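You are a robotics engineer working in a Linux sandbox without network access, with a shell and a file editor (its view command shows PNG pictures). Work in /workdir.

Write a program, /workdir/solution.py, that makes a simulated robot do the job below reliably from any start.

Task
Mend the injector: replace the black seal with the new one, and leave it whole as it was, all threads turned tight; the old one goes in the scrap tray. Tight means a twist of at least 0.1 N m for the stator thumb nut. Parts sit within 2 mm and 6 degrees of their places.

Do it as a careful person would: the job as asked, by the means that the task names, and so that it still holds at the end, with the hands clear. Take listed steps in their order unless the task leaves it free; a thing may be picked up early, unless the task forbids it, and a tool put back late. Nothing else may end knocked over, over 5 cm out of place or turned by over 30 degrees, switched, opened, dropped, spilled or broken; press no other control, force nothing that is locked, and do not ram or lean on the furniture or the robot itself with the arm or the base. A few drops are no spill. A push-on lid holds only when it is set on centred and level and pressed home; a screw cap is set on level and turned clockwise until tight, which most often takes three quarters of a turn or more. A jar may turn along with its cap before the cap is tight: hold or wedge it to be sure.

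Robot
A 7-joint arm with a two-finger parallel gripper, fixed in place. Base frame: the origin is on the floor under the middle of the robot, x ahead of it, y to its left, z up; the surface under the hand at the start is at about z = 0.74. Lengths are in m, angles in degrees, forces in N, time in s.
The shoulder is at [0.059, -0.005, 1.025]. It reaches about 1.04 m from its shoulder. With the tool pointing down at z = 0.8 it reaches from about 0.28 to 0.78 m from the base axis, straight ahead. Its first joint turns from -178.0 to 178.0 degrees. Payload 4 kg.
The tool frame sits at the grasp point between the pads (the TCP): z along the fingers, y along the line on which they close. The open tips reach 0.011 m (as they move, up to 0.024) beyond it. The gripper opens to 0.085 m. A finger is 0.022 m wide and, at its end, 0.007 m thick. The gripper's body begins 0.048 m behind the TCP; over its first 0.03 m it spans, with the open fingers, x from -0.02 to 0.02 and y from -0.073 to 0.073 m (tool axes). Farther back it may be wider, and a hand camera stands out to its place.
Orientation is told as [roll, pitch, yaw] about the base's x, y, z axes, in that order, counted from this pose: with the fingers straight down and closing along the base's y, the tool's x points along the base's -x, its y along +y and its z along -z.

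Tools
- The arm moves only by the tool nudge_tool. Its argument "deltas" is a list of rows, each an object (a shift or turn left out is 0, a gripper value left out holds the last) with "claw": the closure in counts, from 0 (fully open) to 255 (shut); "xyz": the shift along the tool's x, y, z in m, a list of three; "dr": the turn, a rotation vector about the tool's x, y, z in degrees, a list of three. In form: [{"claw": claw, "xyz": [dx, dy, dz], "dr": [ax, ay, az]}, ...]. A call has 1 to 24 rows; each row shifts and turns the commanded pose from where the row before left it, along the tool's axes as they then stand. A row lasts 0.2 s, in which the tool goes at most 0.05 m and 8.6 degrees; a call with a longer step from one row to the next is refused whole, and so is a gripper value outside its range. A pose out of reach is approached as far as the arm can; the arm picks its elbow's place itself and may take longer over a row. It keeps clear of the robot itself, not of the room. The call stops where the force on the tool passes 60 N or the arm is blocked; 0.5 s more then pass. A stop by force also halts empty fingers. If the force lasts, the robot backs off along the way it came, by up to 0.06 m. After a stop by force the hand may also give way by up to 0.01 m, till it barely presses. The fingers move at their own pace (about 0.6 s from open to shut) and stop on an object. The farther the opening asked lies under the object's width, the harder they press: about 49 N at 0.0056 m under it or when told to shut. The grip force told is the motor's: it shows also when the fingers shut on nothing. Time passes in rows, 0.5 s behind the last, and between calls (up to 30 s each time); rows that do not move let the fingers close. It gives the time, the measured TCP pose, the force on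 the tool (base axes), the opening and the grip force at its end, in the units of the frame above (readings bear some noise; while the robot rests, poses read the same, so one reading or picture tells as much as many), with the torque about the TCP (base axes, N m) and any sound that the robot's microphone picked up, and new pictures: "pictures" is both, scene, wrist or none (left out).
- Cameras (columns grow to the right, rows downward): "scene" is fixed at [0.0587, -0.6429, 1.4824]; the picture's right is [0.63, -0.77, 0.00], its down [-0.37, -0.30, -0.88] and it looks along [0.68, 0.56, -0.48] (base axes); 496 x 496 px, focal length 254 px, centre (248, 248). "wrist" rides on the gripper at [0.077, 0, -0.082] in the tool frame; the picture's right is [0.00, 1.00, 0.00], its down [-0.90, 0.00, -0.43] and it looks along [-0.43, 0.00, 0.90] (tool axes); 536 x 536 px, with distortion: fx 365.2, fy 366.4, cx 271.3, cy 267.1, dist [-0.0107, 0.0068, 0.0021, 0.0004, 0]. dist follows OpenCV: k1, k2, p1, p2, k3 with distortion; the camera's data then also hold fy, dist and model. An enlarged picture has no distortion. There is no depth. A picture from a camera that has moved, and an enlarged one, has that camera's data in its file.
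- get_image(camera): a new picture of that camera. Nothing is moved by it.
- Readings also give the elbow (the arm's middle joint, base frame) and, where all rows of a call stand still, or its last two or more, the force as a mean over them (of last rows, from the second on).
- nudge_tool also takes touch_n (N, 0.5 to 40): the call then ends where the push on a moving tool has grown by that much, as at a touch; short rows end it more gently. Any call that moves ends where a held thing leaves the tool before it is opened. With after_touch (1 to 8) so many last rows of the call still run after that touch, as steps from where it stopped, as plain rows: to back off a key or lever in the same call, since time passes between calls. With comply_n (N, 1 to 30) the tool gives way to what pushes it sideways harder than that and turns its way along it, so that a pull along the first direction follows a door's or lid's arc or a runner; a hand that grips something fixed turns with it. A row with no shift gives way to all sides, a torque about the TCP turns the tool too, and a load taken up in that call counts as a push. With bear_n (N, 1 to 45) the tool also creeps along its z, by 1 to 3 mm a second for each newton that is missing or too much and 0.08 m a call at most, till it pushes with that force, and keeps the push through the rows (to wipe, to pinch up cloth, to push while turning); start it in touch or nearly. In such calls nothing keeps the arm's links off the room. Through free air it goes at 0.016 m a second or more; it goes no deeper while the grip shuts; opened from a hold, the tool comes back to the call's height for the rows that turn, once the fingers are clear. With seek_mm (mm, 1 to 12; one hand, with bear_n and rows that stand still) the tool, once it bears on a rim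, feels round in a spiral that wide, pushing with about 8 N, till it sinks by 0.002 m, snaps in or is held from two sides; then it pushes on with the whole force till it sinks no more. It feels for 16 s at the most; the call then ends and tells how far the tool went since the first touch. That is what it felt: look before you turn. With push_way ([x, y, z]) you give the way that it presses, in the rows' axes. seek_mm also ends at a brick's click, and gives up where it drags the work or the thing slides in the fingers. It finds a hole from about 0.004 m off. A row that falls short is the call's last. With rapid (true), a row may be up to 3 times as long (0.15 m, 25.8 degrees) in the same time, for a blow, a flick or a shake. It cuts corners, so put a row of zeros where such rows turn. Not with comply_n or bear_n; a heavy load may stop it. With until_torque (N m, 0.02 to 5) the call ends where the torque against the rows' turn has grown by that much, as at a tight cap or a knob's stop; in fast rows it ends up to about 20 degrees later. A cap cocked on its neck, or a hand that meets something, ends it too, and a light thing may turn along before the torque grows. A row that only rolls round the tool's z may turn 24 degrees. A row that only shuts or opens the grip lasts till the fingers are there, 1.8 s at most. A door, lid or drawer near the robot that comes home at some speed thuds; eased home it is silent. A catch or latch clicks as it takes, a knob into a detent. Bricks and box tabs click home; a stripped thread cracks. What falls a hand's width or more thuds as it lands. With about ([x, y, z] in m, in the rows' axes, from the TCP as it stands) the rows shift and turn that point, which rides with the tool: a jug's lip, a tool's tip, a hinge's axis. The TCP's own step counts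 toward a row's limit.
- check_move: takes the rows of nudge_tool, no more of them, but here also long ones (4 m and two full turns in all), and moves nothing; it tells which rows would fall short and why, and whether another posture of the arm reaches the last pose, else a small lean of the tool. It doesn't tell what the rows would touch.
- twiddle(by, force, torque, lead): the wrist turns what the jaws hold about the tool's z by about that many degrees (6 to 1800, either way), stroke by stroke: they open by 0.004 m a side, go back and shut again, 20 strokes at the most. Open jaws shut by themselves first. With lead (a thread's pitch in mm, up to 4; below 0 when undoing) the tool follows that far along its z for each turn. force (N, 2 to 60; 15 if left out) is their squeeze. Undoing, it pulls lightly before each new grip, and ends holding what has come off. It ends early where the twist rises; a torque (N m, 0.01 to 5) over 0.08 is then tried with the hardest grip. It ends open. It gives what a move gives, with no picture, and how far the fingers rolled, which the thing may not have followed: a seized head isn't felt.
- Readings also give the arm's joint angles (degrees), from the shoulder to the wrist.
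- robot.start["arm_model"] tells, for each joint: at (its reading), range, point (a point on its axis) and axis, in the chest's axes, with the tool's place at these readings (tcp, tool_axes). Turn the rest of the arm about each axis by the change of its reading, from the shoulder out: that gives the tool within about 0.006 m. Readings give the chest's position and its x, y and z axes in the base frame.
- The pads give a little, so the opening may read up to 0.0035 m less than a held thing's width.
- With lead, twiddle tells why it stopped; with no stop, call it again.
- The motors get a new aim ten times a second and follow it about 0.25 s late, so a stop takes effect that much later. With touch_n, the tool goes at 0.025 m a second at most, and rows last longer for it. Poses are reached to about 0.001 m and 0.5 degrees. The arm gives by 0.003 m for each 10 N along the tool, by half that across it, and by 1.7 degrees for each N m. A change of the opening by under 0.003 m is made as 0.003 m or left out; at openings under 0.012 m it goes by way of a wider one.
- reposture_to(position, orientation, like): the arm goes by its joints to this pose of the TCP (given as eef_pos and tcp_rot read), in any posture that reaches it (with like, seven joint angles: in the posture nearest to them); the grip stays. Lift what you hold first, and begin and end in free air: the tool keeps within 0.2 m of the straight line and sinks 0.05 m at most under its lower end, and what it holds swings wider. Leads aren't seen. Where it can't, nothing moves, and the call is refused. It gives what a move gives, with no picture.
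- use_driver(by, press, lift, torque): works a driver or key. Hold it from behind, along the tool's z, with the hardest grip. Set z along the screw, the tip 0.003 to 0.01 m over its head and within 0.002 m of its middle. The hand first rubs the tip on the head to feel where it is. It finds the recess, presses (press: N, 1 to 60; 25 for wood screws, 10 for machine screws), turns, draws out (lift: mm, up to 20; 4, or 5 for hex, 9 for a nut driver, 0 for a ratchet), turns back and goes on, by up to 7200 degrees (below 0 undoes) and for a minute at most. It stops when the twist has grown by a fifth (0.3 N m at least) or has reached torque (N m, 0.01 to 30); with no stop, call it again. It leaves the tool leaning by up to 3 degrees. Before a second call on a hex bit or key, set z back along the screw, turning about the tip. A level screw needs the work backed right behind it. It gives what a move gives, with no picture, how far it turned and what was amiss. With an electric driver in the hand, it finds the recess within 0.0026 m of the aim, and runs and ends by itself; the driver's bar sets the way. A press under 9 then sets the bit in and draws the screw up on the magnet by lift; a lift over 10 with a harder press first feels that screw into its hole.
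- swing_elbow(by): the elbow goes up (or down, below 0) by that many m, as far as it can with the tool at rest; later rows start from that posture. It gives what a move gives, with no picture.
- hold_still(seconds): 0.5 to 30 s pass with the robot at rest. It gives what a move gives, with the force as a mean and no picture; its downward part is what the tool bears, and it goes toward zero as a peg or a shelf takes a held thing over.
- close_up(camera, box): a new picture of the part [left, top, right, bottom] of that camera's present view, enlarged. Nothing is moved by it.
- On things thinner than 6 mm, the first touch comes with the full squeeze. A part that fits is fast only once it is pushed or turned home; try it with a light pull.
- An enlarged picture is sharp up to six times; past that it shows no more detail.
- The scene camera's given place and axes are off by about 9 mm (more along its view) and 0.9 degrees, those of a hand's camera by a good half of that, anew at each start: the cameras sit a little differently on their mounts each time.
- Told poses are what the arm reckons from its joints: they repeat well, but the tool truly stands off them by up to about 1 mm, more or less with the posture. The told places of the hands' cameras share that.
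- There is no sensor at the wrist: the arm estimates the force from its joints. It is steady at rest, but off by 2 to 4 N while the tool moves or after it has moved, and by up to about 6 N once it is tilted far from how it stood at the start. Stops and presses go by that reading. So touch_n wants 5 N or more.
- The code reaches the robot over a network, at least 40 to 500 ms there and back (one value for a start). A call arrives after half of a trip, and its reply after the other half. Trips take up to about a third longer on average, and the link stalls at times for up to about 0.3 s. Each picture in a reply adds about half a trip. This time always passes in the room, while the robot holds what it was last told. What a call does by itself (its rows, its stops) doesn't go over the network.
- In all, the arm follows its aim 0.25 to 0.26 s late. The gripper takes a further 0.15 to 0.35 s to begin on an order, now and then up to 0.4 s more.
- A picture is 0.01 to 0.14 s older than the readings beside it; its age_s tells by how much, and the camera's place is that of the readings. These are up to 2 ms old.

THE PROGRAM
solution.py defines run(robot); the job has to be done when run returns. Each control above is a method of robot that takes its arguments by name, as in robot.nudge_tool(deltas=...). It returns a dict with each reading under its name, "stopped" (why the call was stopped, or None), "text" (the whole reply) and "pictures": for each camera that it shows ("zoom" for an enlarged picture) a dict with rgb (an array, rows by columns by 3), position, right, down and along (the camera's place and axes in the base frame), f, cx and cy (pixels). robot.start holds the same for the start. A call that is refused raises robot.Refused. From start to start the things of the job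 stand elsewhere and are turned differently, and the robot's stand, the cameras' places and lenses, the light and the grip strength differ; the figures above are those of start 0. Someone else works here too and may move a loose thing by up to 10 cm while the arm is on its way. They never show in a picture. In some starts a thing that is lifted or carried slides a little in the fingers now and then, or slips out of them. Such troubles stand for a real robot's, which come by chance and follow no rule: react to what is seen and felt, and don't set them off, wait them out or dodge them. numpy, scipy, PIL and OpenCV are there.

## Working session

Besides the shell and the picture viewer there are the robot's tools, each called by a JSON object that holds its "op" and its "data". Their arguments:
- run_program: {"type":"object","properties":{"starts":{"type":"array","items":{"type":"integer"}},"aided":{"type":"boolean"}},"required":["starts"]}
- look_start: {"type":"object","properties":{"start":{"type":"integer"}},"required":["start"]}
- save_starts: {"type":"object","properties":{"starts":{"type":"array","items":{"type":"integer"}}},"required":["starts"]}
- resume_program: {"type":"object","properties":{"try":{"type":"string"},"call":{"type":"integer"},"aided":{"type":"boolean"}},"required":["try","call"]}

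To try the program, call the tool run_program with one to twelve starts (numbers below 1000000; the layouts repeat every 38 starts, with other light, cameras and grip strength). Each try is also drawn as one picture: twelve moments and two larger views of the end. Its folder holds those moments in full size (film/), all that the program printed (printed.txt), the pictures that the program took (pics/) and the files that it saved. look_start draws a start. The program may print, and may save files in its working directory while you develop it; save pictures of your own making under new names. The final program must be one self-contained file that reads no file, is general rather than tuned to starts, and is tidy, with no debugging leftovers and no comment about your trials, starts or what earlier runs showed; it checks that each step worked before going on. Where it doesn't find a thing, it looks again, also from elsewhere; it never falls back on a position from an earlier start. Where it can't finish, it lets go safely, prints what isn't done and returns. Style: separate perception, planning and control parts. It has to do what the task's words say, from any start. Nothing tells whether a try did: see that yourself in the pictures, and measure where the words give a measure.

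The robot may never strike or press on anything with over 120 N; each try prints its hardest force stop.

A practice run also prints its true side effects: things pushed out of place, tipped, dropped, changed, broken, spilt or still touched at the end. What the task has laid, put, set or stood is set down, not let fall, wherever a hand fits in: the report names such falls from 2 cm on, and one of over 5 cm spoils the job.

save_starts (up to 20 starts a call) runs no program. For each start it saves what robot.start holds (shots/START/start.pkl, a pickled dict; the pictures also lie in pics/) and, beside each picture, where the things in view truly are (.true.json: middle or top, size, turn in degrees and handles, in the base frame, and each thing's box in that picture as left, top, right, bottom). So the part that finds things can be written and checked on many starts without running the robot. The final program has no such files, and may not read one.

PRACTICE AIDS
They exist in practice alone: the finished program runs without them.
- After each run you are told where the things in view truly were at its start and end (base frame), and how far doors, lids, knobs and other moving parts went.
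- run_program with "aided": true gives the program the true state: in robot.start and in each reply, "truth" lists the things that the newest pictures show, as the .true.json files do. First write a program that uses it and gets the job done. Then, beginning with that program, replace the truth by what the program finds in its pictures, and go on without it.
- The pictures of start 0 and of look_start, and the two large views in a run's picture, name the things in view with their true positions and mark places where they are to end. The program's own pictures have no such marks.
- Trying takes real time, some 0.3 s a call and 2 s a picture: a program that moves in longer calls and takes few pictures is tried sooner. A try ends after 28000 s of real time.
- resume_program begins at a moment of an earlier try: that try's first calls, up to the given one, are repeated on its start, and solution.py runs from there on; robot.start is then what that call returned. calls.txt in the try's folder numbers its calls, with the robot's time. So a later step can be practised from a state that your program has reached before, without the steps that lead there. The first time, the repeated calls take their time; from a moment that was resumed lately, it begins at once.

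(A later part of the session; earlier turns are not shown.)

```bash
cd /workdir && ls && ls src dev && wc -l src/* && cat build.sh && cat dev/t24.py
```

```text
build.sh
dev
old
pics
runs
shots
solution.py
src
start0
dev:
a.png
b.png
base1.py
cal0.py
cl.sh
common.py
ctx.sh
drops.py
e1.py
ed.py
f.sh
inhand.py
inv.pkl
inv.py
lean.pkl
lean.py
lg.sh
lib0.py
lint.py
maps.py
mkset.py
mont.py
moves.py
ms0.png
ms1.png
ms2.png
ms3.png
mw0.png
mw1.png
mw2.png
mw3.png
o.txt
pm.py
pv.py
reach.py
res.sh
rolls.py
set.pkl
sh.py
slips.py
stats.py
survey.py
survey.txt
t1.py
t10.py
t11.py
t12.py
t13.py
t14.py
t15.py
t16.py
t17.py
t18.py
t19.py
t2.py
t20.py
t21.py
t22.py
t23.py
t24.py
t25.py
t3.py
t4.py
t5.py
t6.py
t7.py
t8.py
t9.py
tight.py
tr.py
x1.py
x2.py

src:
a_geometry.py
b_vision.py
c_bench.py
d_parts.py
e_planning.py
f_control.py
g_eyes.py
h_hands.py
i_job.py
z_dev.py
  108 src/a_geometry.py
  222 src/b_vision.py
  116 src/c_bench.py
  288 src/d_parts.py
  210 src/e_planning.py
  218 src/f_control.py
  220 src/g_eyes.py
  264 src/h_hands.py
  115 src/i_job.py
  124 src/z_dev.py
 1885 total
#!/bin/bash
cd /workdir; cat src/[a-y]_*.py > solution.py
if [ "$1" != final ]; then cat src/z_dev.py >> solution.py; echo "$1" >> solution.py; fi
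python3 -c "import ast;ast.parse(open('solution.py').read())"
import os; os.environ['OMP_NUM_THREADS']='1'; os.environ['OPENBLAS_NUM_THREADS']='1'
exec(open('dev/common.py').read()); exec(open('dev/lean.py').read())
import time
from multiprocessing import Pool
cv2.setNumThreads(1)
CASES=[('027_start101',RING,153),('027_start108',OLD_SEAL,166),('027_start508',RING,399),('027_start9',HEAD,369),('027_start526',OLD_SEAL,317)]
def work(a):
    run,part,n,true=a; vw=view_of(run,n); t0=time.time()
    out=locate_leaning(vw,part,at_height(origin(n['guess']),BENCH_Z+0.008),0.04)
    s,fit,edges,inner=max(out,key=lambda o:o[1].support.mean()); P=fit.pose@inner
    mid=place(P,(part.height+part.foot)/2*UP)
    return dict(run=run,pic=n['pic'],score=s,sup=fit.support,tilt=tilt_of(P),err=(mid-true['centre'])/MM,foot=(footing(part,P)[2]-BENCH_Z)/MM,ttilt=true['tilt'],near=apart(origin(n['guess']),true['centre'])<0.045,pose=fit.pose,edges=[tuple(e) for e in edges],cam=n['cam'],t=time.time()-t0,vis=fit.pose[:3,2]@(origin(vw.pose)-mid)/np.linalg.norm(origin(vw.pose)-mid))
jobs=[]
for run,part,c in CASES:
    tr=trace(run); true=[t for x in tr[c-1:c+40] for t in (x.get('truth') or []) if t['name']==part.name][0]
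    p0=[x['pic'] for x in tr[c-1:] if x['pic']][0]; seen=set()
    for n in notes(run):
        if n['by'][0]=='see_at' and p0<=n['pic']<p0+48 and n['pic'] not in seen:
            seen.add(n['pic']); jobs.append((run,part,n,true))
print(len(jobs))
with Pool(4) as p: R=p.map(work,jobs)
pickle.dump(R,open('dev/lean.pkl','wb'))
for r in R:
    if r['near'] or r['sup'].mean()>0.6: print(r['run'][9:],r['pic'],'N' if r['near'] else '-','%.2f'%r['score'],r['sup'].round(2),'tilt %.0f/%d foot %.0f vis %.2f'%(r['tilt'],r['ttilt'],r['foot'],r['vis']),r['err'].round(1))
print(np.mean([r['t'] for r in R]))
```

```bash
cd /workdir && cat src/a_geometry.py src/b_vision.py src/c_bench.py
```

```text
"""Replaces the rotor seal of an injector valve and puts the valve together again.

Parts of this file: geometry, perception, planning, control, and the job itself.
Lengths are in m, angles in degrees, poses are 4 x 4 matrices in the base frame.
"""
from collections import namedtuple
from functools import partial
from itertools import product

import cv2
import numpy as np
from scipy import ndimage, signal
from scipy.optimize import least_squares
from scipy.spatial.transform import Rotation

# ======================================================================================
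# Geometry
# ======================================================================================

MM = 0.001
UP = np.array([0.0, 0.0, 1.0])
BENCH_Z = 0.74
TOOL_DOWN = np.diag([-1.0, 1.0, -1.0])
CAMERA_MOUNT = np.array([0.077, 0.0, -0.082])
FULL_GAP = 0.085


class Trouble(Exception):
    """A step did not work out."""


class Slipped(Trouble):
    """The held part has left the fingers."""


def wrap(angle, period=360.0):
    return (angle + period / 2) % period - period / 2


def azimuth(vector):
    return np.degrees(np.arctan2(vector[1], vector[0]))


def heading(angle):
    return np.array([np.cos(np.radians(angle)), np.sin(np.radians(angle)), 0.0])


def turn(rotation_vector):
    return Rotation.from_rotvec(rotation_vector, degrees=True).as_matrix()


def frame(position=(0, 0, 0), axes=np.eye(3)):
    pose = np.eye(4)
    pose[:3, :3], pose[:3, 3] = axes, position
    return pose


def upright(position, yaw=0.0):
    return frame(position, turn([0, 0, yaw]))


def tool_pose(position, yaw, pitch=0.0, roll=0.0):
    lean = Rotation.from_euler("xyz", [roll, pitch, yaw], degrees=True)
    return frame(position, lean.as_matrix() @ TOOL_DOWN)


def tool_angles(pose):
    return Rotation.from_matrix(pose[:3, :3] @ TOOL_DOWN).as_euler("xyz", degrees=True)


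def shifted(pose, shift):
    return frame(pose[:3, 3] + shift, pose[:3, :3])


def levels(pose, heights):
    return [shifted(pose, height * UP) for height in heights]


def place(pose, points):
    return np.asarray(points, float) @ pose[:3, :3].T + pose[:3, 3]


def origin(pose):
    return pose[:3, 3].copy()


def yaw_of(pose):
    return azimuth(pose[:3, 0])


def tilt_of(pose):
    return np.degrees(np.arccos(np.clip(pose[2, 2], -1, 1)))


def apart(a, b):
    """Level distance of two points."""
    return float(np.hypot(a[0] - b[0], a[1] - b[1]))


def at_height(point, z):
    return np.array([point[0], point[1], z])


def mm(*values):
    return np.array(values, float) * MM


inverse = np.linalg.inv


# ======================================================================================
# Perception: pictures, maps and edges
# ======================================================================================

class View:
    """A picture with the pose and lens of its camera."""

    def __init__(self, picture, correction=np.eye(4), bias=np.zeros(3)):
        axes = np.column_stack([picture["right"], picture["down"], picture["along"]])
        self.told = frame(np.asarray(picture["position"]) - bias,
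                          Rotation.from_matrix(axes).as_matrix())
        self.pose = self.told @ correction
        self.rgb = np.asarray(picture["rgb"], np.float32)
        self.focal = np.array([picture["f"], picture.get("fy", picture["f"])])
        self.centre = np.array([picture["cx"], picture["cy"]]) - 0.5
        self.dist = picture.get("dist")

    def project(self, points, pose=None):
        pose = self.pose if pose is None else pose
        local = (np.asarray(points, float) - pose[:3, 3]) @ pose[:3, :3]
        flat = np.clip(local[..., :2] / np.maximum(local[..., 2:], 1e-4), -3, 3)
        if self.dist is not None:
            k1, k2, p1, p2 = self.dist[:4]
            x, y = flat[..., 0], flat[..., 1]
            r2 = x * x + y * y
            gain = 1 + k1 * r2 + k2 * r2 * r2
            flat = np.stack([x * gain + 2 * p1 * x * y + p2 * (r2 + 2 * x * x),
                             y * gain + 2 * p2 * x * y + p1 * (r2 + 2 * y * y)], -1)
        return flat * self.focal + self.centre

    def pixel_size(self, point):
        return (point - origin(self.pose)) @ self.pose[:3, 2] / self.focal[0]

    def shows(self, pixels, margin=1):
        height, width = self.rgb.shape[:2]
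        return ((pixels >= margin) & (pixels < np.array([width, height]) - 1 - margin)).all(-1)

    def sample(self, pixels, blur=0.0):
        image = cv2.GaussianBlur(self.rgb, (0, 0), blur) if blur > 0.3 else self.rgb
        return cv2.remap(image, pixels.astype(np.float32), None, cv2.INTER_LINEAR,
                         borderMode=cv2.BORDER_REPLICATE)


class Grid:
    """A square of cells in the x-y plane of a pose; rows run along y, columns along x."""

    def __init__(self, pose, half, cell):
        self.pose, self.cell, self.count = pose, cell, int(round(half / cell))
        steps = np.arange(-self.count, self.count + 1) * cell
        x, y = np.meshgrid(steps, steps)
        self.local = np.stack([x, y, np.zeros_like(x)], -1)

    def points(self, height=0.0):
        return place(self.pose, self.local + height * UP)

    def point(self, index):
        return place(self.pose, self.local[tuple(index)])

    def paint(self, view, height=0.0):
        """The picture laid onto the plane, and which cells it covers."""
        pixels = view.project(self.points(height))
        blur = 0.4 * self.cell / abs(view.pixel_size(origin(self.pose)))
        return view.sample(pixels, min(blur, 4.0)), view.shows(pixels)


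def peak(score):
    return np.unravel_index(np.argmax(score), score.shape)


def correlate(image, kernel):
    """Slides a kernel over an image; complex values count as directions."""
    kind = np.complex64 if np.iscomplexobj(image) else np.float32
    return signal.fftconvolve(image.astype(kind), kernel[::-1, ::-1].conj().astype(kind), "same").real


# A circular edge of a part: its middle and radius in the part's frame; "dark" where it is
# darker inside; "near" where only the side that faces the camera can be seen.
Edge = namedtuple("Edge", "middle radius dark near", defaults=(False, False))


def gradients(image, covered):
    """The slope of each colour, as complex numbers."""
    smooth = np.log(cv2.GaussianBlur(image, (0, 0), 1.1) + 12.0)
    return (cv2.Sobel(smooth, cv2.CV_32F, 1, 0) + 1j * cv2.Sobel(smooth, cv2.CV_32F, 0, 1)) / 8 * covered[..., None]


def edge_directions(slopes):
    """Twice the angle across the picture's edges, fading where there are none."""
    return (slopes ** 2).mean(-1) / ((np.abs(slopes) ** 2).mean(-1) + 0.015 ** 2)


def circle_scores(slopes, radius, dark):
    """For each cell, how well a circle of that many cells around it lies on edges (0 to 1)."""
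    span = np.arange(-int(radius + 3), int(radius + 3) + 1)
    x, y = np.meshgrid(span, span)
    band = np.exp(-0.5 * ((np.hypot(x, y) - radius) / 0.7) ** 2)
    outward = np.exp(1j * np.arctan2(y, x))
    if dark:
        grey = slopes.mean(-1)
        return correlate(grey / (np.abs(grey) + 0.04), band * outward / band.sum())
    return correlate(edge_directions(slopes), band * outward ** 2 / band.sum())


def stroke_scores(view, grid, directions, points, tangents):
    """For each cell, how well short lines near the grid's middle lie on edges when moved there."""
    eye = place(inverse(grid.pose), origin(view.pose))

    def flatten(local):
        return (eye + (local - eye) * eye[2] / (eye[2] - local[:, 2:])) @ [1, 1j, 0] / grid.cell

    cells = flatten(points)
    across = np.exp(1j * np.angle(1j * (flatten(points + 1e-4 * tangents) - cells)))
    half = int(np.abs(cells).max()) + 1
    kernel = np.zeros((2 * half + 1, 2 * half + 1), complex)
    np.add.at(kernel, tuple(np.round([cells.imag, cells.real]).astype(int) + half), across ** 2 / len(points))
    return correlate(directions, kernel)


def search_edges(view, edges, guess, spread, yaws, cell):
    """The pose in the guess's plane, within spread, at which the edges match best; its score."""
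    edges = [edge for edge in edges if not edge.near]
    extent = max(np.hypot(*edge.middle[:2]) + edge.radius for edge in edges)
    grid = Grid(guess, spread + extent + 4 * cell, cell)
    maps = {}
    for edge in edges:
        key = (edge.middle[2], edge.radius, edge.dark)
        if key not in maps:
            maps[key] = circle_scores(gradients(*grid.paint(view, edge.middle[2])), edge.radius / cell, edge.dark)
    allowed = np.linalg.norm(grid.local, axis=-1) <= spread + cell
    best_score, best_pose = -np.inf, guess
    for yaw in yaws:
        total = 0.0
        for edge in edges:
            dx, dy, _ = turn([0, 0, yaw]) @ edge.middle / cell
            scores = maps[edge.middle[2], edge.radius, edge.dark]
            total = total + cv2.warpAffine(scores, np.float32([[1, 0, -dx], [0, 1, -dy]]), scores.shape)
        total = np.where(allowed, total / len(edges), -1.0)
        index = peak(total)
        if total[index] > best_score:
            best_score, best_pose = float(total[index]), guess @ upright(grid.local[index], yaw)
    return best_pose, best_score


def edge_points(view, edges, pose):
    """Points along the edges in the part's frame: place, outward way, and number of their edge."""
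    eye = place(inverse(pose), origin(view.pose))
    points, outward, owner = [], [], []
    for number, edge in enumerate(edges):
        count = int(np.clip(edge.radius / MM * 6, 28, 120))
        ways = np.array([heading(angle) for angle in np.arange(count) * 360 / count])
        rim = edge.middle + edge.radius * ways
        sight = (eye - rim) / np.linalg.norm(eye - rim, axis=1, keepdims=True)
        keep = (sight * ways).sum(1) > 0.1 if edge.near else np.ones(count, bool)
        points.append(rim[keep])
        outward.append(ways[keep])
        owner.append(np.full(keep.sum(), number))
    return np.vstack(points), np.vstack(outward), np.concatenate(owner)


def trace_edges(view, pose, points, outward, dark, reach):
    """Finds the edge across each point, within reach: its pixel, its normal and its weight."""
    pixels = view.project(place(pose, points))
    along = view.project(place(pose, points + 1e-4 * np.cross(UP, outward))) - pixels
    normals = along[:, ::-1] * [1, -1] / np.maximum(np.linalg.norm(along, axis=1, keepdims=True), 1e-9)
    away = view.project(place(pose, points + 1e-4 * outward)) - pixels
    normals *= np.where((normals * away).sum(1) < 0, -1, 1)[:, None]
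    width = max(2.5, reach / view.pixel_size(origin(pose)))
    offsets = np.arange(-np.ceil(width) - 2, np.ceil(width) + 2.1, 0.5)
    profiles = view.sample(pixels[:, None] + offsets[:, None] * normals[:, None], 1.0)
    slope = np.gradient(profiles, 0.5, axis=1)
    strength = np.where(dark[:, None], np.maximum(slope.mean(-1), 0), np.sqrt((slope ** 2).mean(-1)))
    contrast = strength / (profiles.mean(-1) + 25)
    inner = strength[:, 1:-1]
    crest = (inner >= strength[:, :-2]) & (inner > strength[:, 2:]) & (np.abs(offsets[1:-1]) <= width)
    merit = np.tanh(contrast[:, 1:-1] / 0.06) * crest * np.exp(-0.7 * (offsets[1:-1] / width) ** 2)
    rows, best = np.arange(len(points)), merit.argmax(1) + 1
    before, at, after = (strength[rows, best + k] for k in (-1, 0, 1))
    exact = offsets[best] + 0.25 * np.clip((after - before) / (2 * at - before - after + 1e-6), -1, 1)
    weights = np.clip((contrast[rows, best] - 0.008) / 0.025, 0, 1) * (merit.max(1) > 0)
    return pixels + exact[:, None] * normals, normals, weights * view.shows(pixels, 3)


Fit = namedtuple("Fit", "pose support")
SLIDING = np.array([10 * MM, 10 * MM, 0.0, 0.0, 0.0, 20.0])
STANDING = np.array([10 * MM, 10 * MM, 3 * MM, 0.0, 0.0, 20.0])
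FLOATING = np.array([10 * MM, 10 * MM, 10 * MM, 10.0, 10.0, 20.0])


def fit_edges(view, edges, guess, freedom, reach=0.8 * MM):
    """Refines a pose until the part's edges lie on those of the picture.

    freedom tells how far the pose may be off along and about its own axes. The support is
    the share of each edge that was found where the fitted pose puts it.
    """
    def posed(values):
        step = np.zeros(6)
        step[freedom > 0] = values * freedom[freedom > 0]
        return guess @ frame(step[:3], turn(step[3:]))

    values = np.zeros((freedom > 0).sum())
    size = view.pixel_size(origin(guess))
    for width in reach * np.array([1.0, 1.0, 0.6, 0.4, 0.3]):
        points, outward, owner = edge_points(view, edges, posed(values))
        dark = np.array([edge.dark for edge in edges])[owner]
        found, normals, weights = trace_edges(view, posed(values), points, outward, dark, width)

        def misses(trial):
            return ((view.project(place(posed(trial), points)) - found) * normals).sum(1)

        scale = max(0.5, 0.25 * width / size)
        for _ in range(5):
            miss = misses(values)
            slopes = np.column_stack([(misses(values + 1e-4 * unit) - miss) / 1e-4
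                                      for unit in np.eye(len(values))])
            trust = weights / (1 + (miss / scale) ** 2) ** 2 / 4
            values = values - np.linalg.solve(slopes.T @ (trust[:, None] * slopes) + np.eye(len(values)),
                                              slopes.T @ (trust * miss) + values)
    good = weights * (np.abs(misses(values)) < max(1.2, 0.12 * MM / size))
    support = np.array([good[owner == n].sum() / max(1, (owner == n).sum()) for n in range(len(edges))])
    return Fit(posed(values), support)


# ======================================================================================
# Perception: the bench and the large things on it
# ======================================================================================

UNSEEN, BARE, DARK, RED, OTHER = range(5)
Slab = namedtuple("Slab", "name colour size floor top")     # heights of its middle and of its edge
VALVE_PLATE = Slab("valve's plate", DARK, mm(130, 100), *mm(22, 22))
SEAL_BOARD = Slab("new seal's board", DARK, mm(90, 90), *mm(8, 8))
SCRAP_TRAY = Slab("scrap tray", RED, mm(110, 90), *mm(4, 28))
LARGE = 0.07        # more than half the width of any of them


def outside_of(slab, pose, points):
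    """How far points lie outside a slab's outline; below 0 within it."""
    return (np.abs(place(inverse(pose), points)[..., :2]) - slab.size / 2).max(-1)


def colour_classes(image):
    """Sorts colours into the bench's green, the plates' dark grey, the tray's red and others."""
    red, green, blue = np.moveaxis(image + 4.0, -1, 0)
    bare = (green > 0.985 * red) & (green > 1.22 * blue) & (green > 45)
    level = np.median(green[bare]) if bare.any() else 160.0
    classes = np.full(green.shape, OTHER, np.uint8)
    classes[(green < 0.55 * level) & (green < 1.3 * blue) & (red < 1.45 * blue)] = DARK
    classes[bare] = BARE
    classes[(red > 1.9 * green) & (red > 1.9 * blue) & (red > 60)] = RED
    return classes


def past_fingers(view, points, gap):
    """Which points the hand's camera sees without the fingers or their load in the way."""
    local = place(inverse(view.told), points)
    sideways, low = local[..., 0] / local[..., 2], local[..., 1] / local[..., 2]
    if gap < FULL_GAP - 5 * MM:
        return low < -0.05
    return (low < 0.115) | ((np.abs(sideways) < 0.26) & (low < 0.55))


class BenchMap:
    """What lies where on the bench; later pictures overwrite earlier ones."""

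    def __init__(self):
        self.grid = Grid(upright([0.3, 0.15, BENCH_Z]), 0.85, 4 * MM)
        self.points = self.grid.points()
        self.classes = np.full(self.points.shape[:2], UNSEEN, np.uint8)

    def add(self, view, gap=None, height=0.010):
        """Enters a picture; for one of the hand's camera, gap tells how the fingers stand."""
        points = self.points + height * UP
        pixels = view.project(points)
        covered = view.shows(pixels) & (True if gap is None else past_fingers(view, points, gap))
        self.classes[covered] = colour_classes(view.sample(pixels, 0.8)[covered])

    def distance_to(self, point):
        return np.linalg.norm(self.points[..., :2] - point[:2], axis=-1)

    def look_up(self, values, points):
        """What a map of values holds at those points."""
        cells = (points - self.points[0, 0]) / self.grid.cell
        return ndimage.map_coordinates(values, [cells[..., 1], cells[..., 0]], order=0)

    def find(self, slab, near=None, avoid=None, least=0.55):
        """The pose of a rectangle of that colour with bare bench around it, or None."""
        allowed = (self.distance_to(np.zeros(3)) < 0.95) & (self.classes != UNSEEN)
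        if near is not None:
            allowed &= self.distance_to(near) < 0.16
        if avoid is not None:
            allowed &= self.distance_to(avoid) > 0.08
        if not allowed.any():
            return None
        count = int(0.11 / self.grid.cell)
        window = tuple(slice(max(0, i.min() - count), i.max() + count) for i in np.nonzero(allowed))
        coloured, bare, other = (1.0 * (self.classes[window] == c) for c in (slab.colour, BARE, OTHER))
        around = Grid(frame(), count * self.grid.cell, self.grid.cell).local
        best_score, best_pose = least, None
        for yaw in range(0, 90 if slab.size[0] == slab.size[1] else 180, 10):
            outside = outside_of(slab, upright([0, 0, 0], yaw), around)
            inner = (outside < -2 * MM) & (outside > -16 * MM)
            outer = (outside > 4 * MM) & (outside < 18 * MM)
            filled = np.maximum(correlate(coloured + 0.5 * other - 0.5 * bare, inner / inner.sum()), 0)
            score = filled * (0.4 + 0.6 * correlate(bare - coloured, outer / outer.sum())) * allowed[window]
            index = peak(score)
            if score[index] > best_score:
                best_score, best_pose = score[index], upright(self.points[window][index], yaw)
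        return best_pose

    def share(self, colour, point, inner, outer):
        """How much of a ring around a point has that colour."""
        distance = self.distance_to(point)
        return np.mean(self.classes[(distance >= inner) & (distance <= outer)] == colour)

    def clearance(self):
        """For each cell, how far it is to anything but bare bench."""
        taken = ndimage.binary_opening(self.classes != BARE, np.ones((2, 2)))
        return ndimage.distance_transform_edt(~taken) * self.grid.cell

    def inland(self, other):
        """For each cell, how far it is to the bench's edge or to anything large, by this map and another."""
        bare = ndimage.binary_opening((self.classes == BARE) | (other.classes == BARE), np.ones((5, 5)))
        beyond = ndimage.distance_transform_edt(~bare) * self.grid.cell > LARGE
        return ndimage.distance_transform_edt(~beyond) * self.grid.cell - LARGE

    def spots(self, near, within):
        """Places that cover whatever lies on the bench near a point, small and near things first."""
        taken = ndimage.binary_opening(self.classes > BARE, np.ones((2, 2)))
        labels = ndimage.label(taken)[0]
        area = np.bincount(labels.ravel())[labels] * self.grid.cell ** 2
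        cost = self.distance_to(near) + 10 * area
        left = taken & (area < 0.04) & (self.distance_to(near) < within)
        while left.any():
            first = peak(-np.where(left, cost, np.inf))
            spot = self.points[left & (self.distance_to(self.points[first]) < 0.035)].mean(0)
            left &= self.distance_to(spot) > 0.036
            yield spot
```

```bash
cd /workdir && cat src/d_parts.py src/e_planning.py
```

```text
# ======================================================================================
# Perception: the parts of the valve
# ======================================================================================

def rim(radius, z, near=False):
    return [Edge(mm(0, 0, z), radius * MM, False, near)]


def circles(radius, z, places, dark=False):
    return [Edge(mm(x, y, z), radius * MM, dark) for x, y in places]


def moved(edges, pose):
    return [edge._replace(middle=place(pose, edge.middle)) for edge in edges]


# A part's frame lies in the middle of its underside, with x along the line of its two holes.
# face: the edges that show when it is mounted; edges: those of the loose part; back: those that
# it shows upside down, with heights over the ground; foot: its lowest point; tips: how high up
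# its side the fingertips should end; keyed: whether its turn matters. The stand's frame lies on
# top of the valve's body, with x along the line of the studs.
Part = namedtuple("Part", "name face edges back width height foot tips keyed")
STUD_PLACES = [(-21, 0), (21, 0)]
PIN_PLACES = [(-8, 0), (8, 0)]
PORT_PLACES = [(5.3, 5.3), (5.3, -5.3), (-5.3, 5.3), (-5.3, -5.3)]

HEAD_FACE = circles(2.0, 18, PORT_PLACES, dark=True) + rim(12.0, 18) + rim(27.5, 15)
RING_FACE = rim(10.1, 18) + rim(27.5, 18)
SEAL_FACE = circles(2.0, 9, PIN_PLACES, dark=True) + rim(12.5, 9)
NUT_FACE = rim(2.84, 22)
HEAD_BACK = circles(4.35, 18, STUD_PLACES) + rim(8.4, 21) + rim(27.5, 18) + rim(27.5, 3, True)
RING_BACK = circles(4.35, 18, STUD_PLACES) + rim(14.7, 18) + rim(27.5, 18) + rim(27.5, 0, True)
SEAL_BACK = circles(3.27, 9, PIN_PLACES) + rim(12.5, 9) + rim(12.5, 0, True)
NUT_BACK = rim(2.84, 21) + rim(3.9, 22) + rim(5.5, 22)
BODY_FACE = rim(27.0, 0) + rim(27.5, -0.5)
ROTOR_FACE = rim(11.2, 6) + rim(12.2, 5.4) + circles(0.6, 11, [(0, -8), (0, 8)])
STUD_FACE = rim(1.5, 8) + rim(2.5, 7)

HEAD = Part("stator head", HEAD_FACE, HEAD_FACE + circles(3.0, 15, STUD_PLACES) + rim(27.5, 0, True),
            HEAD_BACK, *mm(55, 18, -3, 3), True)
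RING = Part("stator ring", RING_FACE, RING_FACE + circles(3.0, 18, STUD_PLACES) + rim(27.5, 0, True),
            RING_BACK, *mm(55, 18, 0, 3), True)
NEW_SEAL = Part("new seal", SEAL_FACE, SEAL_FACE + rim(12.5, 0, True), SEAL_BACK, *mm(25, 9, 0, -3), True)
OLD_SEAL = NEW_SEAL._replace(name="black seal", back=None, tips=-0.5 * MM)    # may lie either way up
NUT = Part("thumb nut", NUT_FACE, NUT_FACE + rim(8.5, 21) + rim(5.5, 0, True), NUT_BACK,
           *mm(17, 22, 0, 2), False)
KNURL = mm(0, 0, 16)

BODY_Z = BENCH_Z + 62 * MM
PEDESTAL_Z = BENCH_Z + 15 * MM
ROTOR_HEIGHT, PIN_TOP, STUD_TOP, VALVE_TOP = mm(6, 11, 41, 55)


def turned_over(part):
    """A part's pose in the frame of its back."""
    return frame(part.height * UP, turn([180, 0, 0]))


def footing(part, pose):
    """The point under a part's middle that is as low as the part reaches."""
    ends = place(pose, [part.foot * UP, part.height * UP])
    return at_height(ends.mean(0), ends[:, 2].min() - part.width / 2 * np.hypot(*pose[2, :2]))


def fallen(pose):
    return tilt_of(pose) > 12


def aslant(pose):
    return 12 < tilt_of(pose) < 168


def on_its_side(pose):
    return 45 < tilt_of(pose) < 135


class Item:
    """One part: its seat in the stand's frame, and where it is now."""

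    def __init__(self, part, seat, entry, mounted=True):
        self.part, self.seat, self.mounted = part, seat, mounted
        self.entry = entry - seat[2, 3]     # how far it slides over its pins or studs
        self.pose = None                    # where it was last seen lying loose
        self.laid = None                    # where it was laid to be stood up
        self.held = None                    # its pose in the tool's frame while it is carried
        self.balked = []                    # the tool's yaws at which the fingers did not get to it
        self.undone = 0.0                   # how far a nut is turned back from tight


class World:
    """What is known of the bench and the things of the job."""

    def __init__(self):
        self.bench = BenchMap()
        self.stand = self.tray = self.board = self.inland = None
        self.old_seal = Item(OLD_SEAL, upright(ROTOR_HEIGHT * UP, 90), PIN_TOP)
        self.new_seal = Item(NEW_SEAL, self.old_seal.seat, PIN_TOP, mounted=False)
        self.ring = Item(RING, frame(), STUD_TOP)
        self.head = Item(HEAD, frame(mm(0, 0, 18)), STUD_TOP)
        self.nuts = [Item(NUT, frame(mm(x, y, 33)), STUD_TOP) for x, y in STUD_PLACES]
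        self.items = [self.old_seal, self.new_seal, self.ring, self.head] + self.nuts

    @property
    def carried(self):
        return next((item for item in self.items if item.held is not None), None)

    def seat_of(self, item):
        return self.stand @ item.seat

    def slabs(self):
        return [(VALVE_PLATE, self.stand), (SEAL_BOARD, self.board), (SCRAP_TRAY, self.tray)]

    def ground(self, point):
        """The point of the bench, of a plate or of the tray's floor that lies under a point."""
        floors = [slab.floor for slab, pose in self.slabs() if outside_of(slab, pose, point) < 3 * MM]
        return at_height(point, BENCH_Z + max(floors, default=0.0))

    def loose_items(self, but):
        return [item for item in self.items
                if item is not but and item.pose is not None and not item.mounted and item.held is None]

    def is_another(self, item, pose):
        """Whether something seen at a pose lies where another part is known to be."""
        others = ([(other.part, other.pose) for other in self.loose_items(but=item)]
                  + [(NUT, self.seat_of(nut)) for nut in self.nuts if nut.mounted])
        return any(apart(footing(item.part, pose), footing(part, at)) < 0.6 * part.width for part, at in others)

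    def stud_faces(self):
        return [NUT_FACE if nut.mounted else STUD_FACE for nut in self.nuts]

    def valve_edges(self):
        """The edges that the valve shows from above, as it is assembled now."""
        stack = [item for item in (self.old_seal, self.new_seal, self.ring, self.head) if item.mounted]
        edges = moved(stack[-1].part.face, stack[-1].seat) if stack else ROTOR_FACE
        studs = [moved(face, nut.seat)[0] for face, nut in zip(self.stud_faces(), self.nuts)]
        return edges + ([] if self.ring.mounted else BODY_FACE) + studs


def locate(view, edges, guesses, spread, freedom=STANDING, yaw_spread=0, least=0.33):
    """The pose of a thing with those edges near one of the guesses, or None if the picture doesn't show it."""
    guesses = np.reshape(guesses, (-1, 4, 4))
    cell = max(0.25 * MM, spread / 120, 0.9 * view.pixel_size(origin(guesses[0])))
    yaws = np.arange(-yaw_spread, yaw_spread + 0.1, 3.0)
    tries = [search_edges(view, edges, guess, spread, yaws, cell) for guess in guesses]
    pose, score = max(tries, key=lambda found: found[1])
    fit = fit_edges(view, edges, pose, freedom * [1, 1, 1, 1, 1, yaw_spread > 0], max(0.8 * MM, 2 * cell))
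    support = max(fit.support.mean(), fit.support[[not edge.near for edge in edges]].mean())
    return fit.pose if (score > least and support > 0.52) or score > least + 0.4 or support > 0.88 else None


def locate_stand(view, world, guess, spread, yaw_spread):
    """The stand's pose; the studs have the last word, since the parts on them have some play."""
    stand = locate(view, world.valve_edges(), guess, spread, SLIDING, yaw_spread)
    if stand is None:
        return None
    studs = []
    for face, nut in zip(world.stud_faces(), world.nuts):
        pose, score = search_edges(view, face, stand @ nut.seat, 1.5 * MM, [0], 0.1 * MM)
        if score < 0.35:
            return stand
        studs.append(origin(fit_edges(view, face, pose, SLIDING * [1, 1, 0, 0, 0, 0], 0.3 * MM).pose))
    if abs(apart(*studs) - apart(*STUD_PLACES) * MM) > 0.6 * MM:
        return stand
    return upright(at_height(np.mean(studs, axis=0), stand[2, 3]), azimuth(studs[1] - studs[0]))


def looks_black(view, pose):
    """Whether the seal at a pose is the black one."""
    face = [radius * heading(angle) + 4.5 * UP for radius in range(1, 11) for angle in range(0, 360, 30)]
    return np.median(view.sample(view.project(place(pose, mm(*face)))[None])[..., 0]) < 115


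def locate_loose(view, world, part, guess, spread, yaw_spread):
    """The pose of a part on level ground near the guess, or None. It may be upside down, a nut also on its side."""
    foot = footing(part, guess)
    ground = world.ground(foot)
    heights = np.unique(np.round([BENCH_Z, ground[2]] + [foot[2]] * part.keyed, 3))

    def standing(edges, lowest, least):
        guesses = [upright(at_height(ground, z - lowest), yaw_of(guess)) for z in heights]
        freedom = STANDING if part.keyed else SLIDING
        return locate(view, edges, guesses, spread, freedom, yaw_spread * part.keyed, least)

    pose = standing(part.back, 0.0, 0.66) if part.back else None
    if pose is not None:
        pose = pose @ turned_over(part)
    else:
        pose = standing(part.edges, part.foot, 0.45 if part.keyed else 0.6)
    if part.keyed:
        wrong_seal = pose is not None and part.face is SEAL_FACE and looks_black(view, pose) != (part is OLD_SEAL)
        return None if wrong_seal else pose
    if pose is None:
        pose = locate_lying_nut(view, ground + NUT.width / 2 * UP, spread + 6 * MM)
    if pose is None:
        return None
    sight, foot = origin(pose) - origin(view.pose), footing(NUT, pose)
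    return shifted(pose, sight / sight[2] * (world.ground(foot)[2] - foot[2]))


def slides_of(part, tool, held):
    """Poses that a part may have slid into between the pads."""
    if part.keyed:
        return levels(tool @ held, mm(-12, -8, -4, 4))
    middle = place(held, KNURL)
    return [tool @ frame(middle + depth * UP, turn([0, tilt, 0])) @ shifted(held, -middle)
            for tilt in range(-45, 46, 15) for depth in mm(-18, -9, 0, 9)]


def locate_lying_nut(view, point, spread):
    """The pose of a nut on its side, with the knurl's middle near a point, or None.

    It shows from above by the arcs at the ends of neck and knurl, and by stripes along its axis.
    """
    grid = Grid(upright(point), spread + 20 * MM, 0.3 * MM)
    directions = edge_directions(gradients(*grid.paint(view)))
    allowed = np.linalg.norm(grid.local, axis=-1) <= spread
    grain = ndimage.gaussian_filter(directions, 3 * MM / grid.cell)[allowed]
    stripe_yaws = np.degrees(np.angle(-grain[np.abs(grain) > 0.45])) / 2
    ways = np.array([heading(angle) for angle in np.linspace(115, 245, 33)])
    ends = [(5.5, 0), (5.5, 10), (8.5, 10.5), (8.5, 21.5)]
    sides = [(5.5, 3), (5.5, 7), (8.5, 13), (8.5, 15), (8.5, 17), (8.5, 19)]
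    points = np.vstack([radius * ways + z * UP for radius, z in ends + sides]) * MM
    tangents = np.vstack([np.cross(UP, ways)] * len(ends) + [np.tile(UP, (len(ways), 1))] * len(sides))
    best_score, best_pose = 0.45, None
    for yaw in range(0, 360, 5):
        if not (np.abs(wrap(stripe_yaws - yaw, 180)) < 4).any():
            continue
        pose = frame(axes=turn([0, 0, yaw]) @ turn([0, 90, 0])) @ frame(-KNURL)
        score = allowed * stroke_scores(view, grid, directions, place(pose, points), tangents @ pose[:3, :3].T)
        index = peak(score)
        if score[index] > best_score:
            best_score, best_pose = score[index], shifted(pose, grid.point(index))
    return best_pose


def locate_leaning_disc(view, world, part, point, spread):
    """The pose of a disc near a point that leans on something or stands on its rim, or None."""
    point = at_height(point, BENCH_Z + 8 * MM)
    grid = Grid(upright(point + part.width / 2 * UP), spread + 0.7 * part.width, part.width / 55)
    directions = edge_directions(gradients(*grid.paint(view)))
    allowed = np.linalg.norm(grid.local, axis=-1) <= spread
    sight = (origin(view.pose) - point) / np.linalg.norm(origin(view.pose) - point)
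    sides = [([edge for edge in edges if not edge.middle[:2].any()], within)
             for edges, within in ((part.edges, frame()), (part.back, turned_over(part))) if edges]
    tries = []
    for (edges, within), tilt, way in product(sides, range(20, 91, 10), range(0, 360, 15)):
        pose = frame(axes=turn(tilt * heading(way)))
        if pose[:3, 2] @ sight > 0.2:
            pose = shifted(pose, point - footing(part, pose @ within))
            points, outward, _ = edge_points(view, edges, pose)
            score = allowed * stroke_scores(view, grid, directions, place(inverse(grid.pose) @ pose, points),
                                            np.cross(UP, outward) @ pose[:3, :3].T)
            tries.append((score.max(), edges, shifted(pose, grid.local[peak(score)]), within))
    best_support, best_pose = 0.82, None
    for _, edges, guess, within in sorted(tries, key=lambda found: -found[0])[:4]:
        fit = fit_edges(view, edges, guess, FLOATING * [2, 2, 2, 1.5, 1.5, 0], 2 * grid.cell)
        pose = fit.pose @ within
        foot = footing(part, pose)
        rests = min(abs(foot[2] - BENCH_Z), abs(foot[2] - world.ground(foot)[2])) < 6 * MM
        if rests and aslant(pose) and fit.support.min() > 0.65 and fit.support.mean() > best_support:
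            best_support, best_pose = fit.support.mean(), pose
    return best_pose


def calibrate_camera(sightings):
    """The true place of the camera on its mount, from views of the stand.

    Each sighting is a view and the stand's pose as fitted in it. Returns the correction
    to the told camera pose, the stand's pose, and the largest remaining miss.
    """
    marks = mm([25, 0, 33], [-25, 0, 33], [0, 25, 33], [0, -25, 33])
    first = sightings[0][1]
    seen = [(view.told, place(inverse(view.pose) @ pose, marks)) for view, pose in sightings]

    def unpack(x):
        return frame(x[:3] * MM, turn(x[3:6])), upright(origin(first) + x[6:9] * MM, yaw_of(first) + x[9])

    def misses(x):
        correction, stand = unpack(x)
        return np.array([place(told @ correction, local) - place(stand, marks) for told, local in seen]) / MM

    def costs(x):
        return np.r_[misses(x).ravel() / 0.3, x[:3] / 6, x[3:6] / 0.6, (unpack(x)[1][2, 3] - BODY_Z) / (0.7 * MM)]

    best = least_squares(costs, np.zeros(10)).x
    return *unpack(best), np.abs(misses(best)).max() * MM


# ======================================================================================
# Planning
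# ======================================================================================

SHOULDER = np.array([0.059, -0.005, 1.025])
ARM_SPAN = 0.7345
HAND_LENGTH = 0.3095
FINGER_HALF_WIDTH = 11 * MM
CLEAR_Z = BODY_Z + VALVE_TOP + 16 * MM
HIGH_Z = 1.0
MOST_BEARING = 105.0    # farther round, the arm comes near the robot's mast
MOST_TWIST = 165.0
RIGHTING_PITCH = 60.0
FINGER_ROOM = 14 * MM
VALVE_RADIUS = 30 * MM


def tip_reach(gap):
    """How far the fingertips reach beyond the TCP at an opening."""
    return np.sqrt(0.0571 ** 2 - (0.0376 - (FULL_GAP - gap) / 2) ** 2) - 0.0331


def easy_yaw(point):
    """The tool's yaw that leaves the wrist in the middle of its range."""
    return azimuth(point - SHOULDER) + 180


def twist_of(pose):
    """How far a tool pose is turned from the easy yaw."""
    return wrap(tool_angles(pose)[2] - easy_yaw(origin(pose)))


def grip_yaw(world, item, pose):
    """The tool's yaw that closes the fingers along a part's holes, easy here and at its seat."""
    def strain(quarter):
        return max(abs(wrap(yaw_of(p) + quarter - easy_yaw(origin(p)))) for p in (pose, world.seat_of(item)))

    return yaw_of(pose) + min((90, -90), key=strain) if item.part.keyed else easy_yaw(origin(pose))


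def safe_height(world):
    """The TCP's height at which the fingers and their load pass over the valve."""
    item = world.carried
    hanging = 0.0 if item is None else -footing(item.part, frame(axes=TOOL_DOWN) @ item.held)[2]
    return CLEAR_Z + max(tip_reach(0.0), hanging)


def within_reach(pose, spare=4 * MM):
    """A tool pose, leant about the fingertips just as far as the arm needs to get there."""
    pivot = place(pose, [0, 0, 18 * MM])
    axis = heading(easy_yaw(pivot) + 90)
    for lean in np.arange(0, 50, 0.1):
        leant = frame(pivot, turn(lean * axis)) @ shifted(pose, -pivot)
        if np.linalg.norm(place(leant, [0, 0, -HAND_LENGTH]) - SHOULDER) < ARM_SPAN - spare:
            return leant
    raise Trouble("a place is out of reach")


def viewpoint(point, yaw, z, ahead):
    """An upright tool pose at height z, with a point that far towards the camera's side."""
    return within_reach(tool_pose(at_height(point + ahead * heading(yaw), z), yaw), 10 * MM)


def overlook(point, distance, inward=0.0):
    """A tool pose whose camera looks straight down on a point from that distance."""
    yaw = easy_yaw(point)
    leaning = tool_pose([0, 0, 0], yaw, 25)
    camera = point + distance * UP + inward * heading(yaw)
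    return within_reach(shifted(leaning, camera - place(leaning, CAMERA_MOUNT)), 20 * MM)


def above_floor(tool, width, floor):
    """A tool pose, raised if need be so that the closed fingertips stay clear of a level."""
    corners = [[x, y, tip_reach(width)] for x in (-FINGER_HALF_WIDTH, FINGER_HALF_WIDTH)
               for y in (-width / 2, width / 2)]
    return shifted(tool, max(0.0, floor + 1 * MM - place(tool, corners)[:, 2].min()) * UP)


def grip_pose(part, pose, yaw):
    """The tool's pose to grip a part from above. The fingers may reach past a seal on its rotor or pedestal."""
    tool = within_reach(tool_pose(origin(pose) + (part.tips + tip_reach(part.width)) * UP, yaw), 6 * MM)
    raised = pose[2, 3] > PEDESTAL_Z - 3.5 * MM
    return above_floor(tool, part.width, pose[2, 3] + part.foot - raised * ROTOR_HEIGHT)


def on_valve(item):
    return footing(item.part, item.pose)[2] > BODY_Z - 0.02


def crowding(world, item, tool, gap):
    """How far the open hand comes too close to what stands around a loose part."""
    sections = [(11 * MM, gap / 2, tip_reach(gap)), (11 * MM, gap / 2 + 7 * MM, tip_reach(gap)),
                (11 * MM, gap / 2 + 12 * MM, -0.01), (0.02, gap / 2 + 0.03, -0.048), (0.038, 0.045, -0.078)]
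    outline = [[a * x, b * y, z] for x, y, z in sections for a in (-1, 0, 1) for b in (-1, 0, 1) if a or b]
    points = place(tool, outline + [[0.09, y, -0.07] for y in (-0.045, 0, 0.045)])

    def from_column(middle, radius):
        return np.linalg.norm(points[:, :2] - middle[:2], axis=1) - radius

    obstacles = [(from_column(origin(world.stand), VALVE_RADIUS), BODY_Z + VALVE_TOP)]
    obstacles += [(from_column(origin(other.pose), other.part.width / 2), other.pose[2, 3] + other.part.height)
                  for other in world.loose_items(but=item)]
    for slab, pose in world.slabs():
        outside = outside_of(slab, pose, points)
        obstacles.append((outside if slab.floor == slab.top else np.abs(outside + 2 * MM) - 2 * MM, BENCH_Z + slab.top))
    return max((5 * MM - distance[points[:, 2] < top - 1 * MM]).max(initial=0) for distance, top in obstacles)


def near_viewpoint(world, item):
    top = place(item.pose, item.part.height * UP)
    return viewpoint(top, grip_yaw(world, item, item.pose), top[2] + 0.055, 0.02)


def awkward(world, item):
    """Whether a loose part can't be gripped in the way that it has to be put on."""
    if on_valve(item):
        return False
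    tools = [near_viewpoint(world, item), grip_pose(item.part, item.pose, grip_yaw(world, item, item.pose))]
    return (fallen(item.pose) or len(item.balked) > 1
            or any(crowding(world, item, tool, item.part.width + FINGER_ROOM) > 0 for tool in tools))


def side_grip(item, yaw, pitch, aside=0.0):
    """A tool pose with a loose part between the fingertips, and how wide the part is that way."""
    part, ground = item.part, footing(item.part, item.pose)
    rims = [(part.width / 2, z) for z in (part.foot, part.height)] if part.keyed else mm([5.5, 0], [8.5, 10], [8.5, 22])
    outline = place(item.pose, [radius * heading(angle) + z * UP for radius, z in rims for angle in range(0, 360, 30)])
    middle, closing = outline.mean(0) if part.keyed else place(item.pose, KNURL), heading(yaw + 90)
    across = (outline - middle) @ closing
    width = np.ptp(across)
    tool = tool_pose([0, 0, 0], yaw, pitch)
    on_pad = [aside - 5.5 * MM * pitch / RIGHTING_PITCH, 0, tip_reach(width) - 5.5 * MM]
    tool = shifted(tool, middle + (across.min() + width / 2) * closing - place(tool, on_pad))
    return above_floor(within_reach(tool, 6 * MM), width, ground[2]), width


def fetching_grip(world, item):
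    """The tool's pose and opening to grip a part that lies awkwardly.

    One that has fallen over is first gripped from above and laid where there is room, a nut with its
    knurl towards the robot. There it is gripped with the hand tipped forward, so that tipping the hand
    back raises it by a quarter turn.
    """
    where = footing(item.part, item.pose)
    easy = easy_yaw(where)
    wish = wrap(azimuth(item.pose[:3, 2]) - easy + 180 * (tilt_of(item.pose) < 53)) * aslant(item.pose)
    has_room = item.laid is not None and apart(where, item.laid) < 0.015
    if fallen(item.pose) and has_room and abs(wish) < 25 and not item.balked:
        tool, width = side_grip(item, easy + wish, RIGHTING_PITCH)
        return tool, width + FINGER_ROOM
    choices = []
    for change, pitch, aside in product(range(-180, 180, 15), (0, -20, 20), mm(0, -4, 4, -8, 8)):
        twist = np.clip(wrap(wish + change), -MOST_TWIST, MOST_TWIST)
        tool, width = side_grip(item, easy + twist, pitch, aside)
        gap = width + 0.7 * FINGER_ROOM
        cost = (10 * crowding(world, item, tool, gap) + abs(aside) + 2 * (width - item.part.width)) / MM
        cost += 60 * sum(abs(wrap(easy + twist - yaw, 180)) < 35 for yaw in item.balked)
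        cost += abs(change) / 30 + abs(pitch) / 4 + 3 * abs(wrap(change, 180)) * (item.part.keyed and aslant(item.pose))
        choices.append((cost, tool, gap))
    return min(choices, key=lambda choice: choice[0])[1:]


def lean_of(tool):
    return 180 - tilt_of(tool)


def askew(item):
    """Whether the carried part lies at a slant in the fingers."""
    return lean_of(item.held) > 20


def holding_pose(held, position, yaw):
    """The tool's pose, at about that yaw, that brings a held part upright to a position."""
    tool = inverse(held)
    return upright(position, yaw - tool_angles(tool)[2]) @ tool


def resting_pose(item, point, yaw):
    """The tool's pose that has the carried part squarely on the ground, on an end or on its side."""
    pitch = np.degrees(np.arctan2(item.held[0, 2], -item.held[2, 2])) * (abs(item.held[1, 2]) < 0.9)
    tool = tool_pose(point, yaw, wrap(pitch - 8, 90) + 8)
    return shifted(tool, point - footing(item.part, tool @ item.held))


def parking_spot(world, item):
    """A bare, well reachable place near the valve and far from the bench's edge.

    Where a part is to be stood up, the hand also needs room to tip.
    """
    bench, valve = world.bench, origin(world.stand)
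    room = bench.clearance()
    for other in world.loose_items(but=item):
        room = np.minimum(room, bench.distance_to(origin(other.pose)) - other.part.width / 2 - 0.008)
    reach, way = bench.distance_to(SHOULDER), bench.distance_to(valve)
    cost = way + 2 * np.maximum(0.09 - room, 0) + 1.5 * np.maximum(np.abs(reach - 0.53) - 0.09, 0)
    cost += (1 if item.part.keyed and not askew(item) else 3) * np.maximum(0.3 - world.inland, 0)
    bearing = azimuth(np.moveaxis(bench.points - SHOULDER, -1, 0))
    cost[(room < 0.06) | (way < 0.15) | (reach < 0.34) | (reach > 0.68) | (np.abs(bearing) > MOST_BEARING)] = np.inf
    if askew(item):
        cost += 30 * np.maximum(np.abs(reach - 0.548) - 0.004, 0)
        for along in (-0.2, -0.13, -0.06, 0.06, 0.11):
            under_hand = bench.points + (bench.points - SHOULDER) * (along / np.maximum(reach, 0.1))[..., None]
            cost += 10 * np.maximum(0.14 - np.linalg.norm((under_hand - valve)[..., :2], axis=-1), 0)
            cost += (along > -0.15) * np.maximum(0.06 - bench.look_up(room, under_hand), 0)
    index = peak(-cost)
    if np.isinf(cost[index]):
        raise Trouble("no free place on the bench")
    return bench.points[index]
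```

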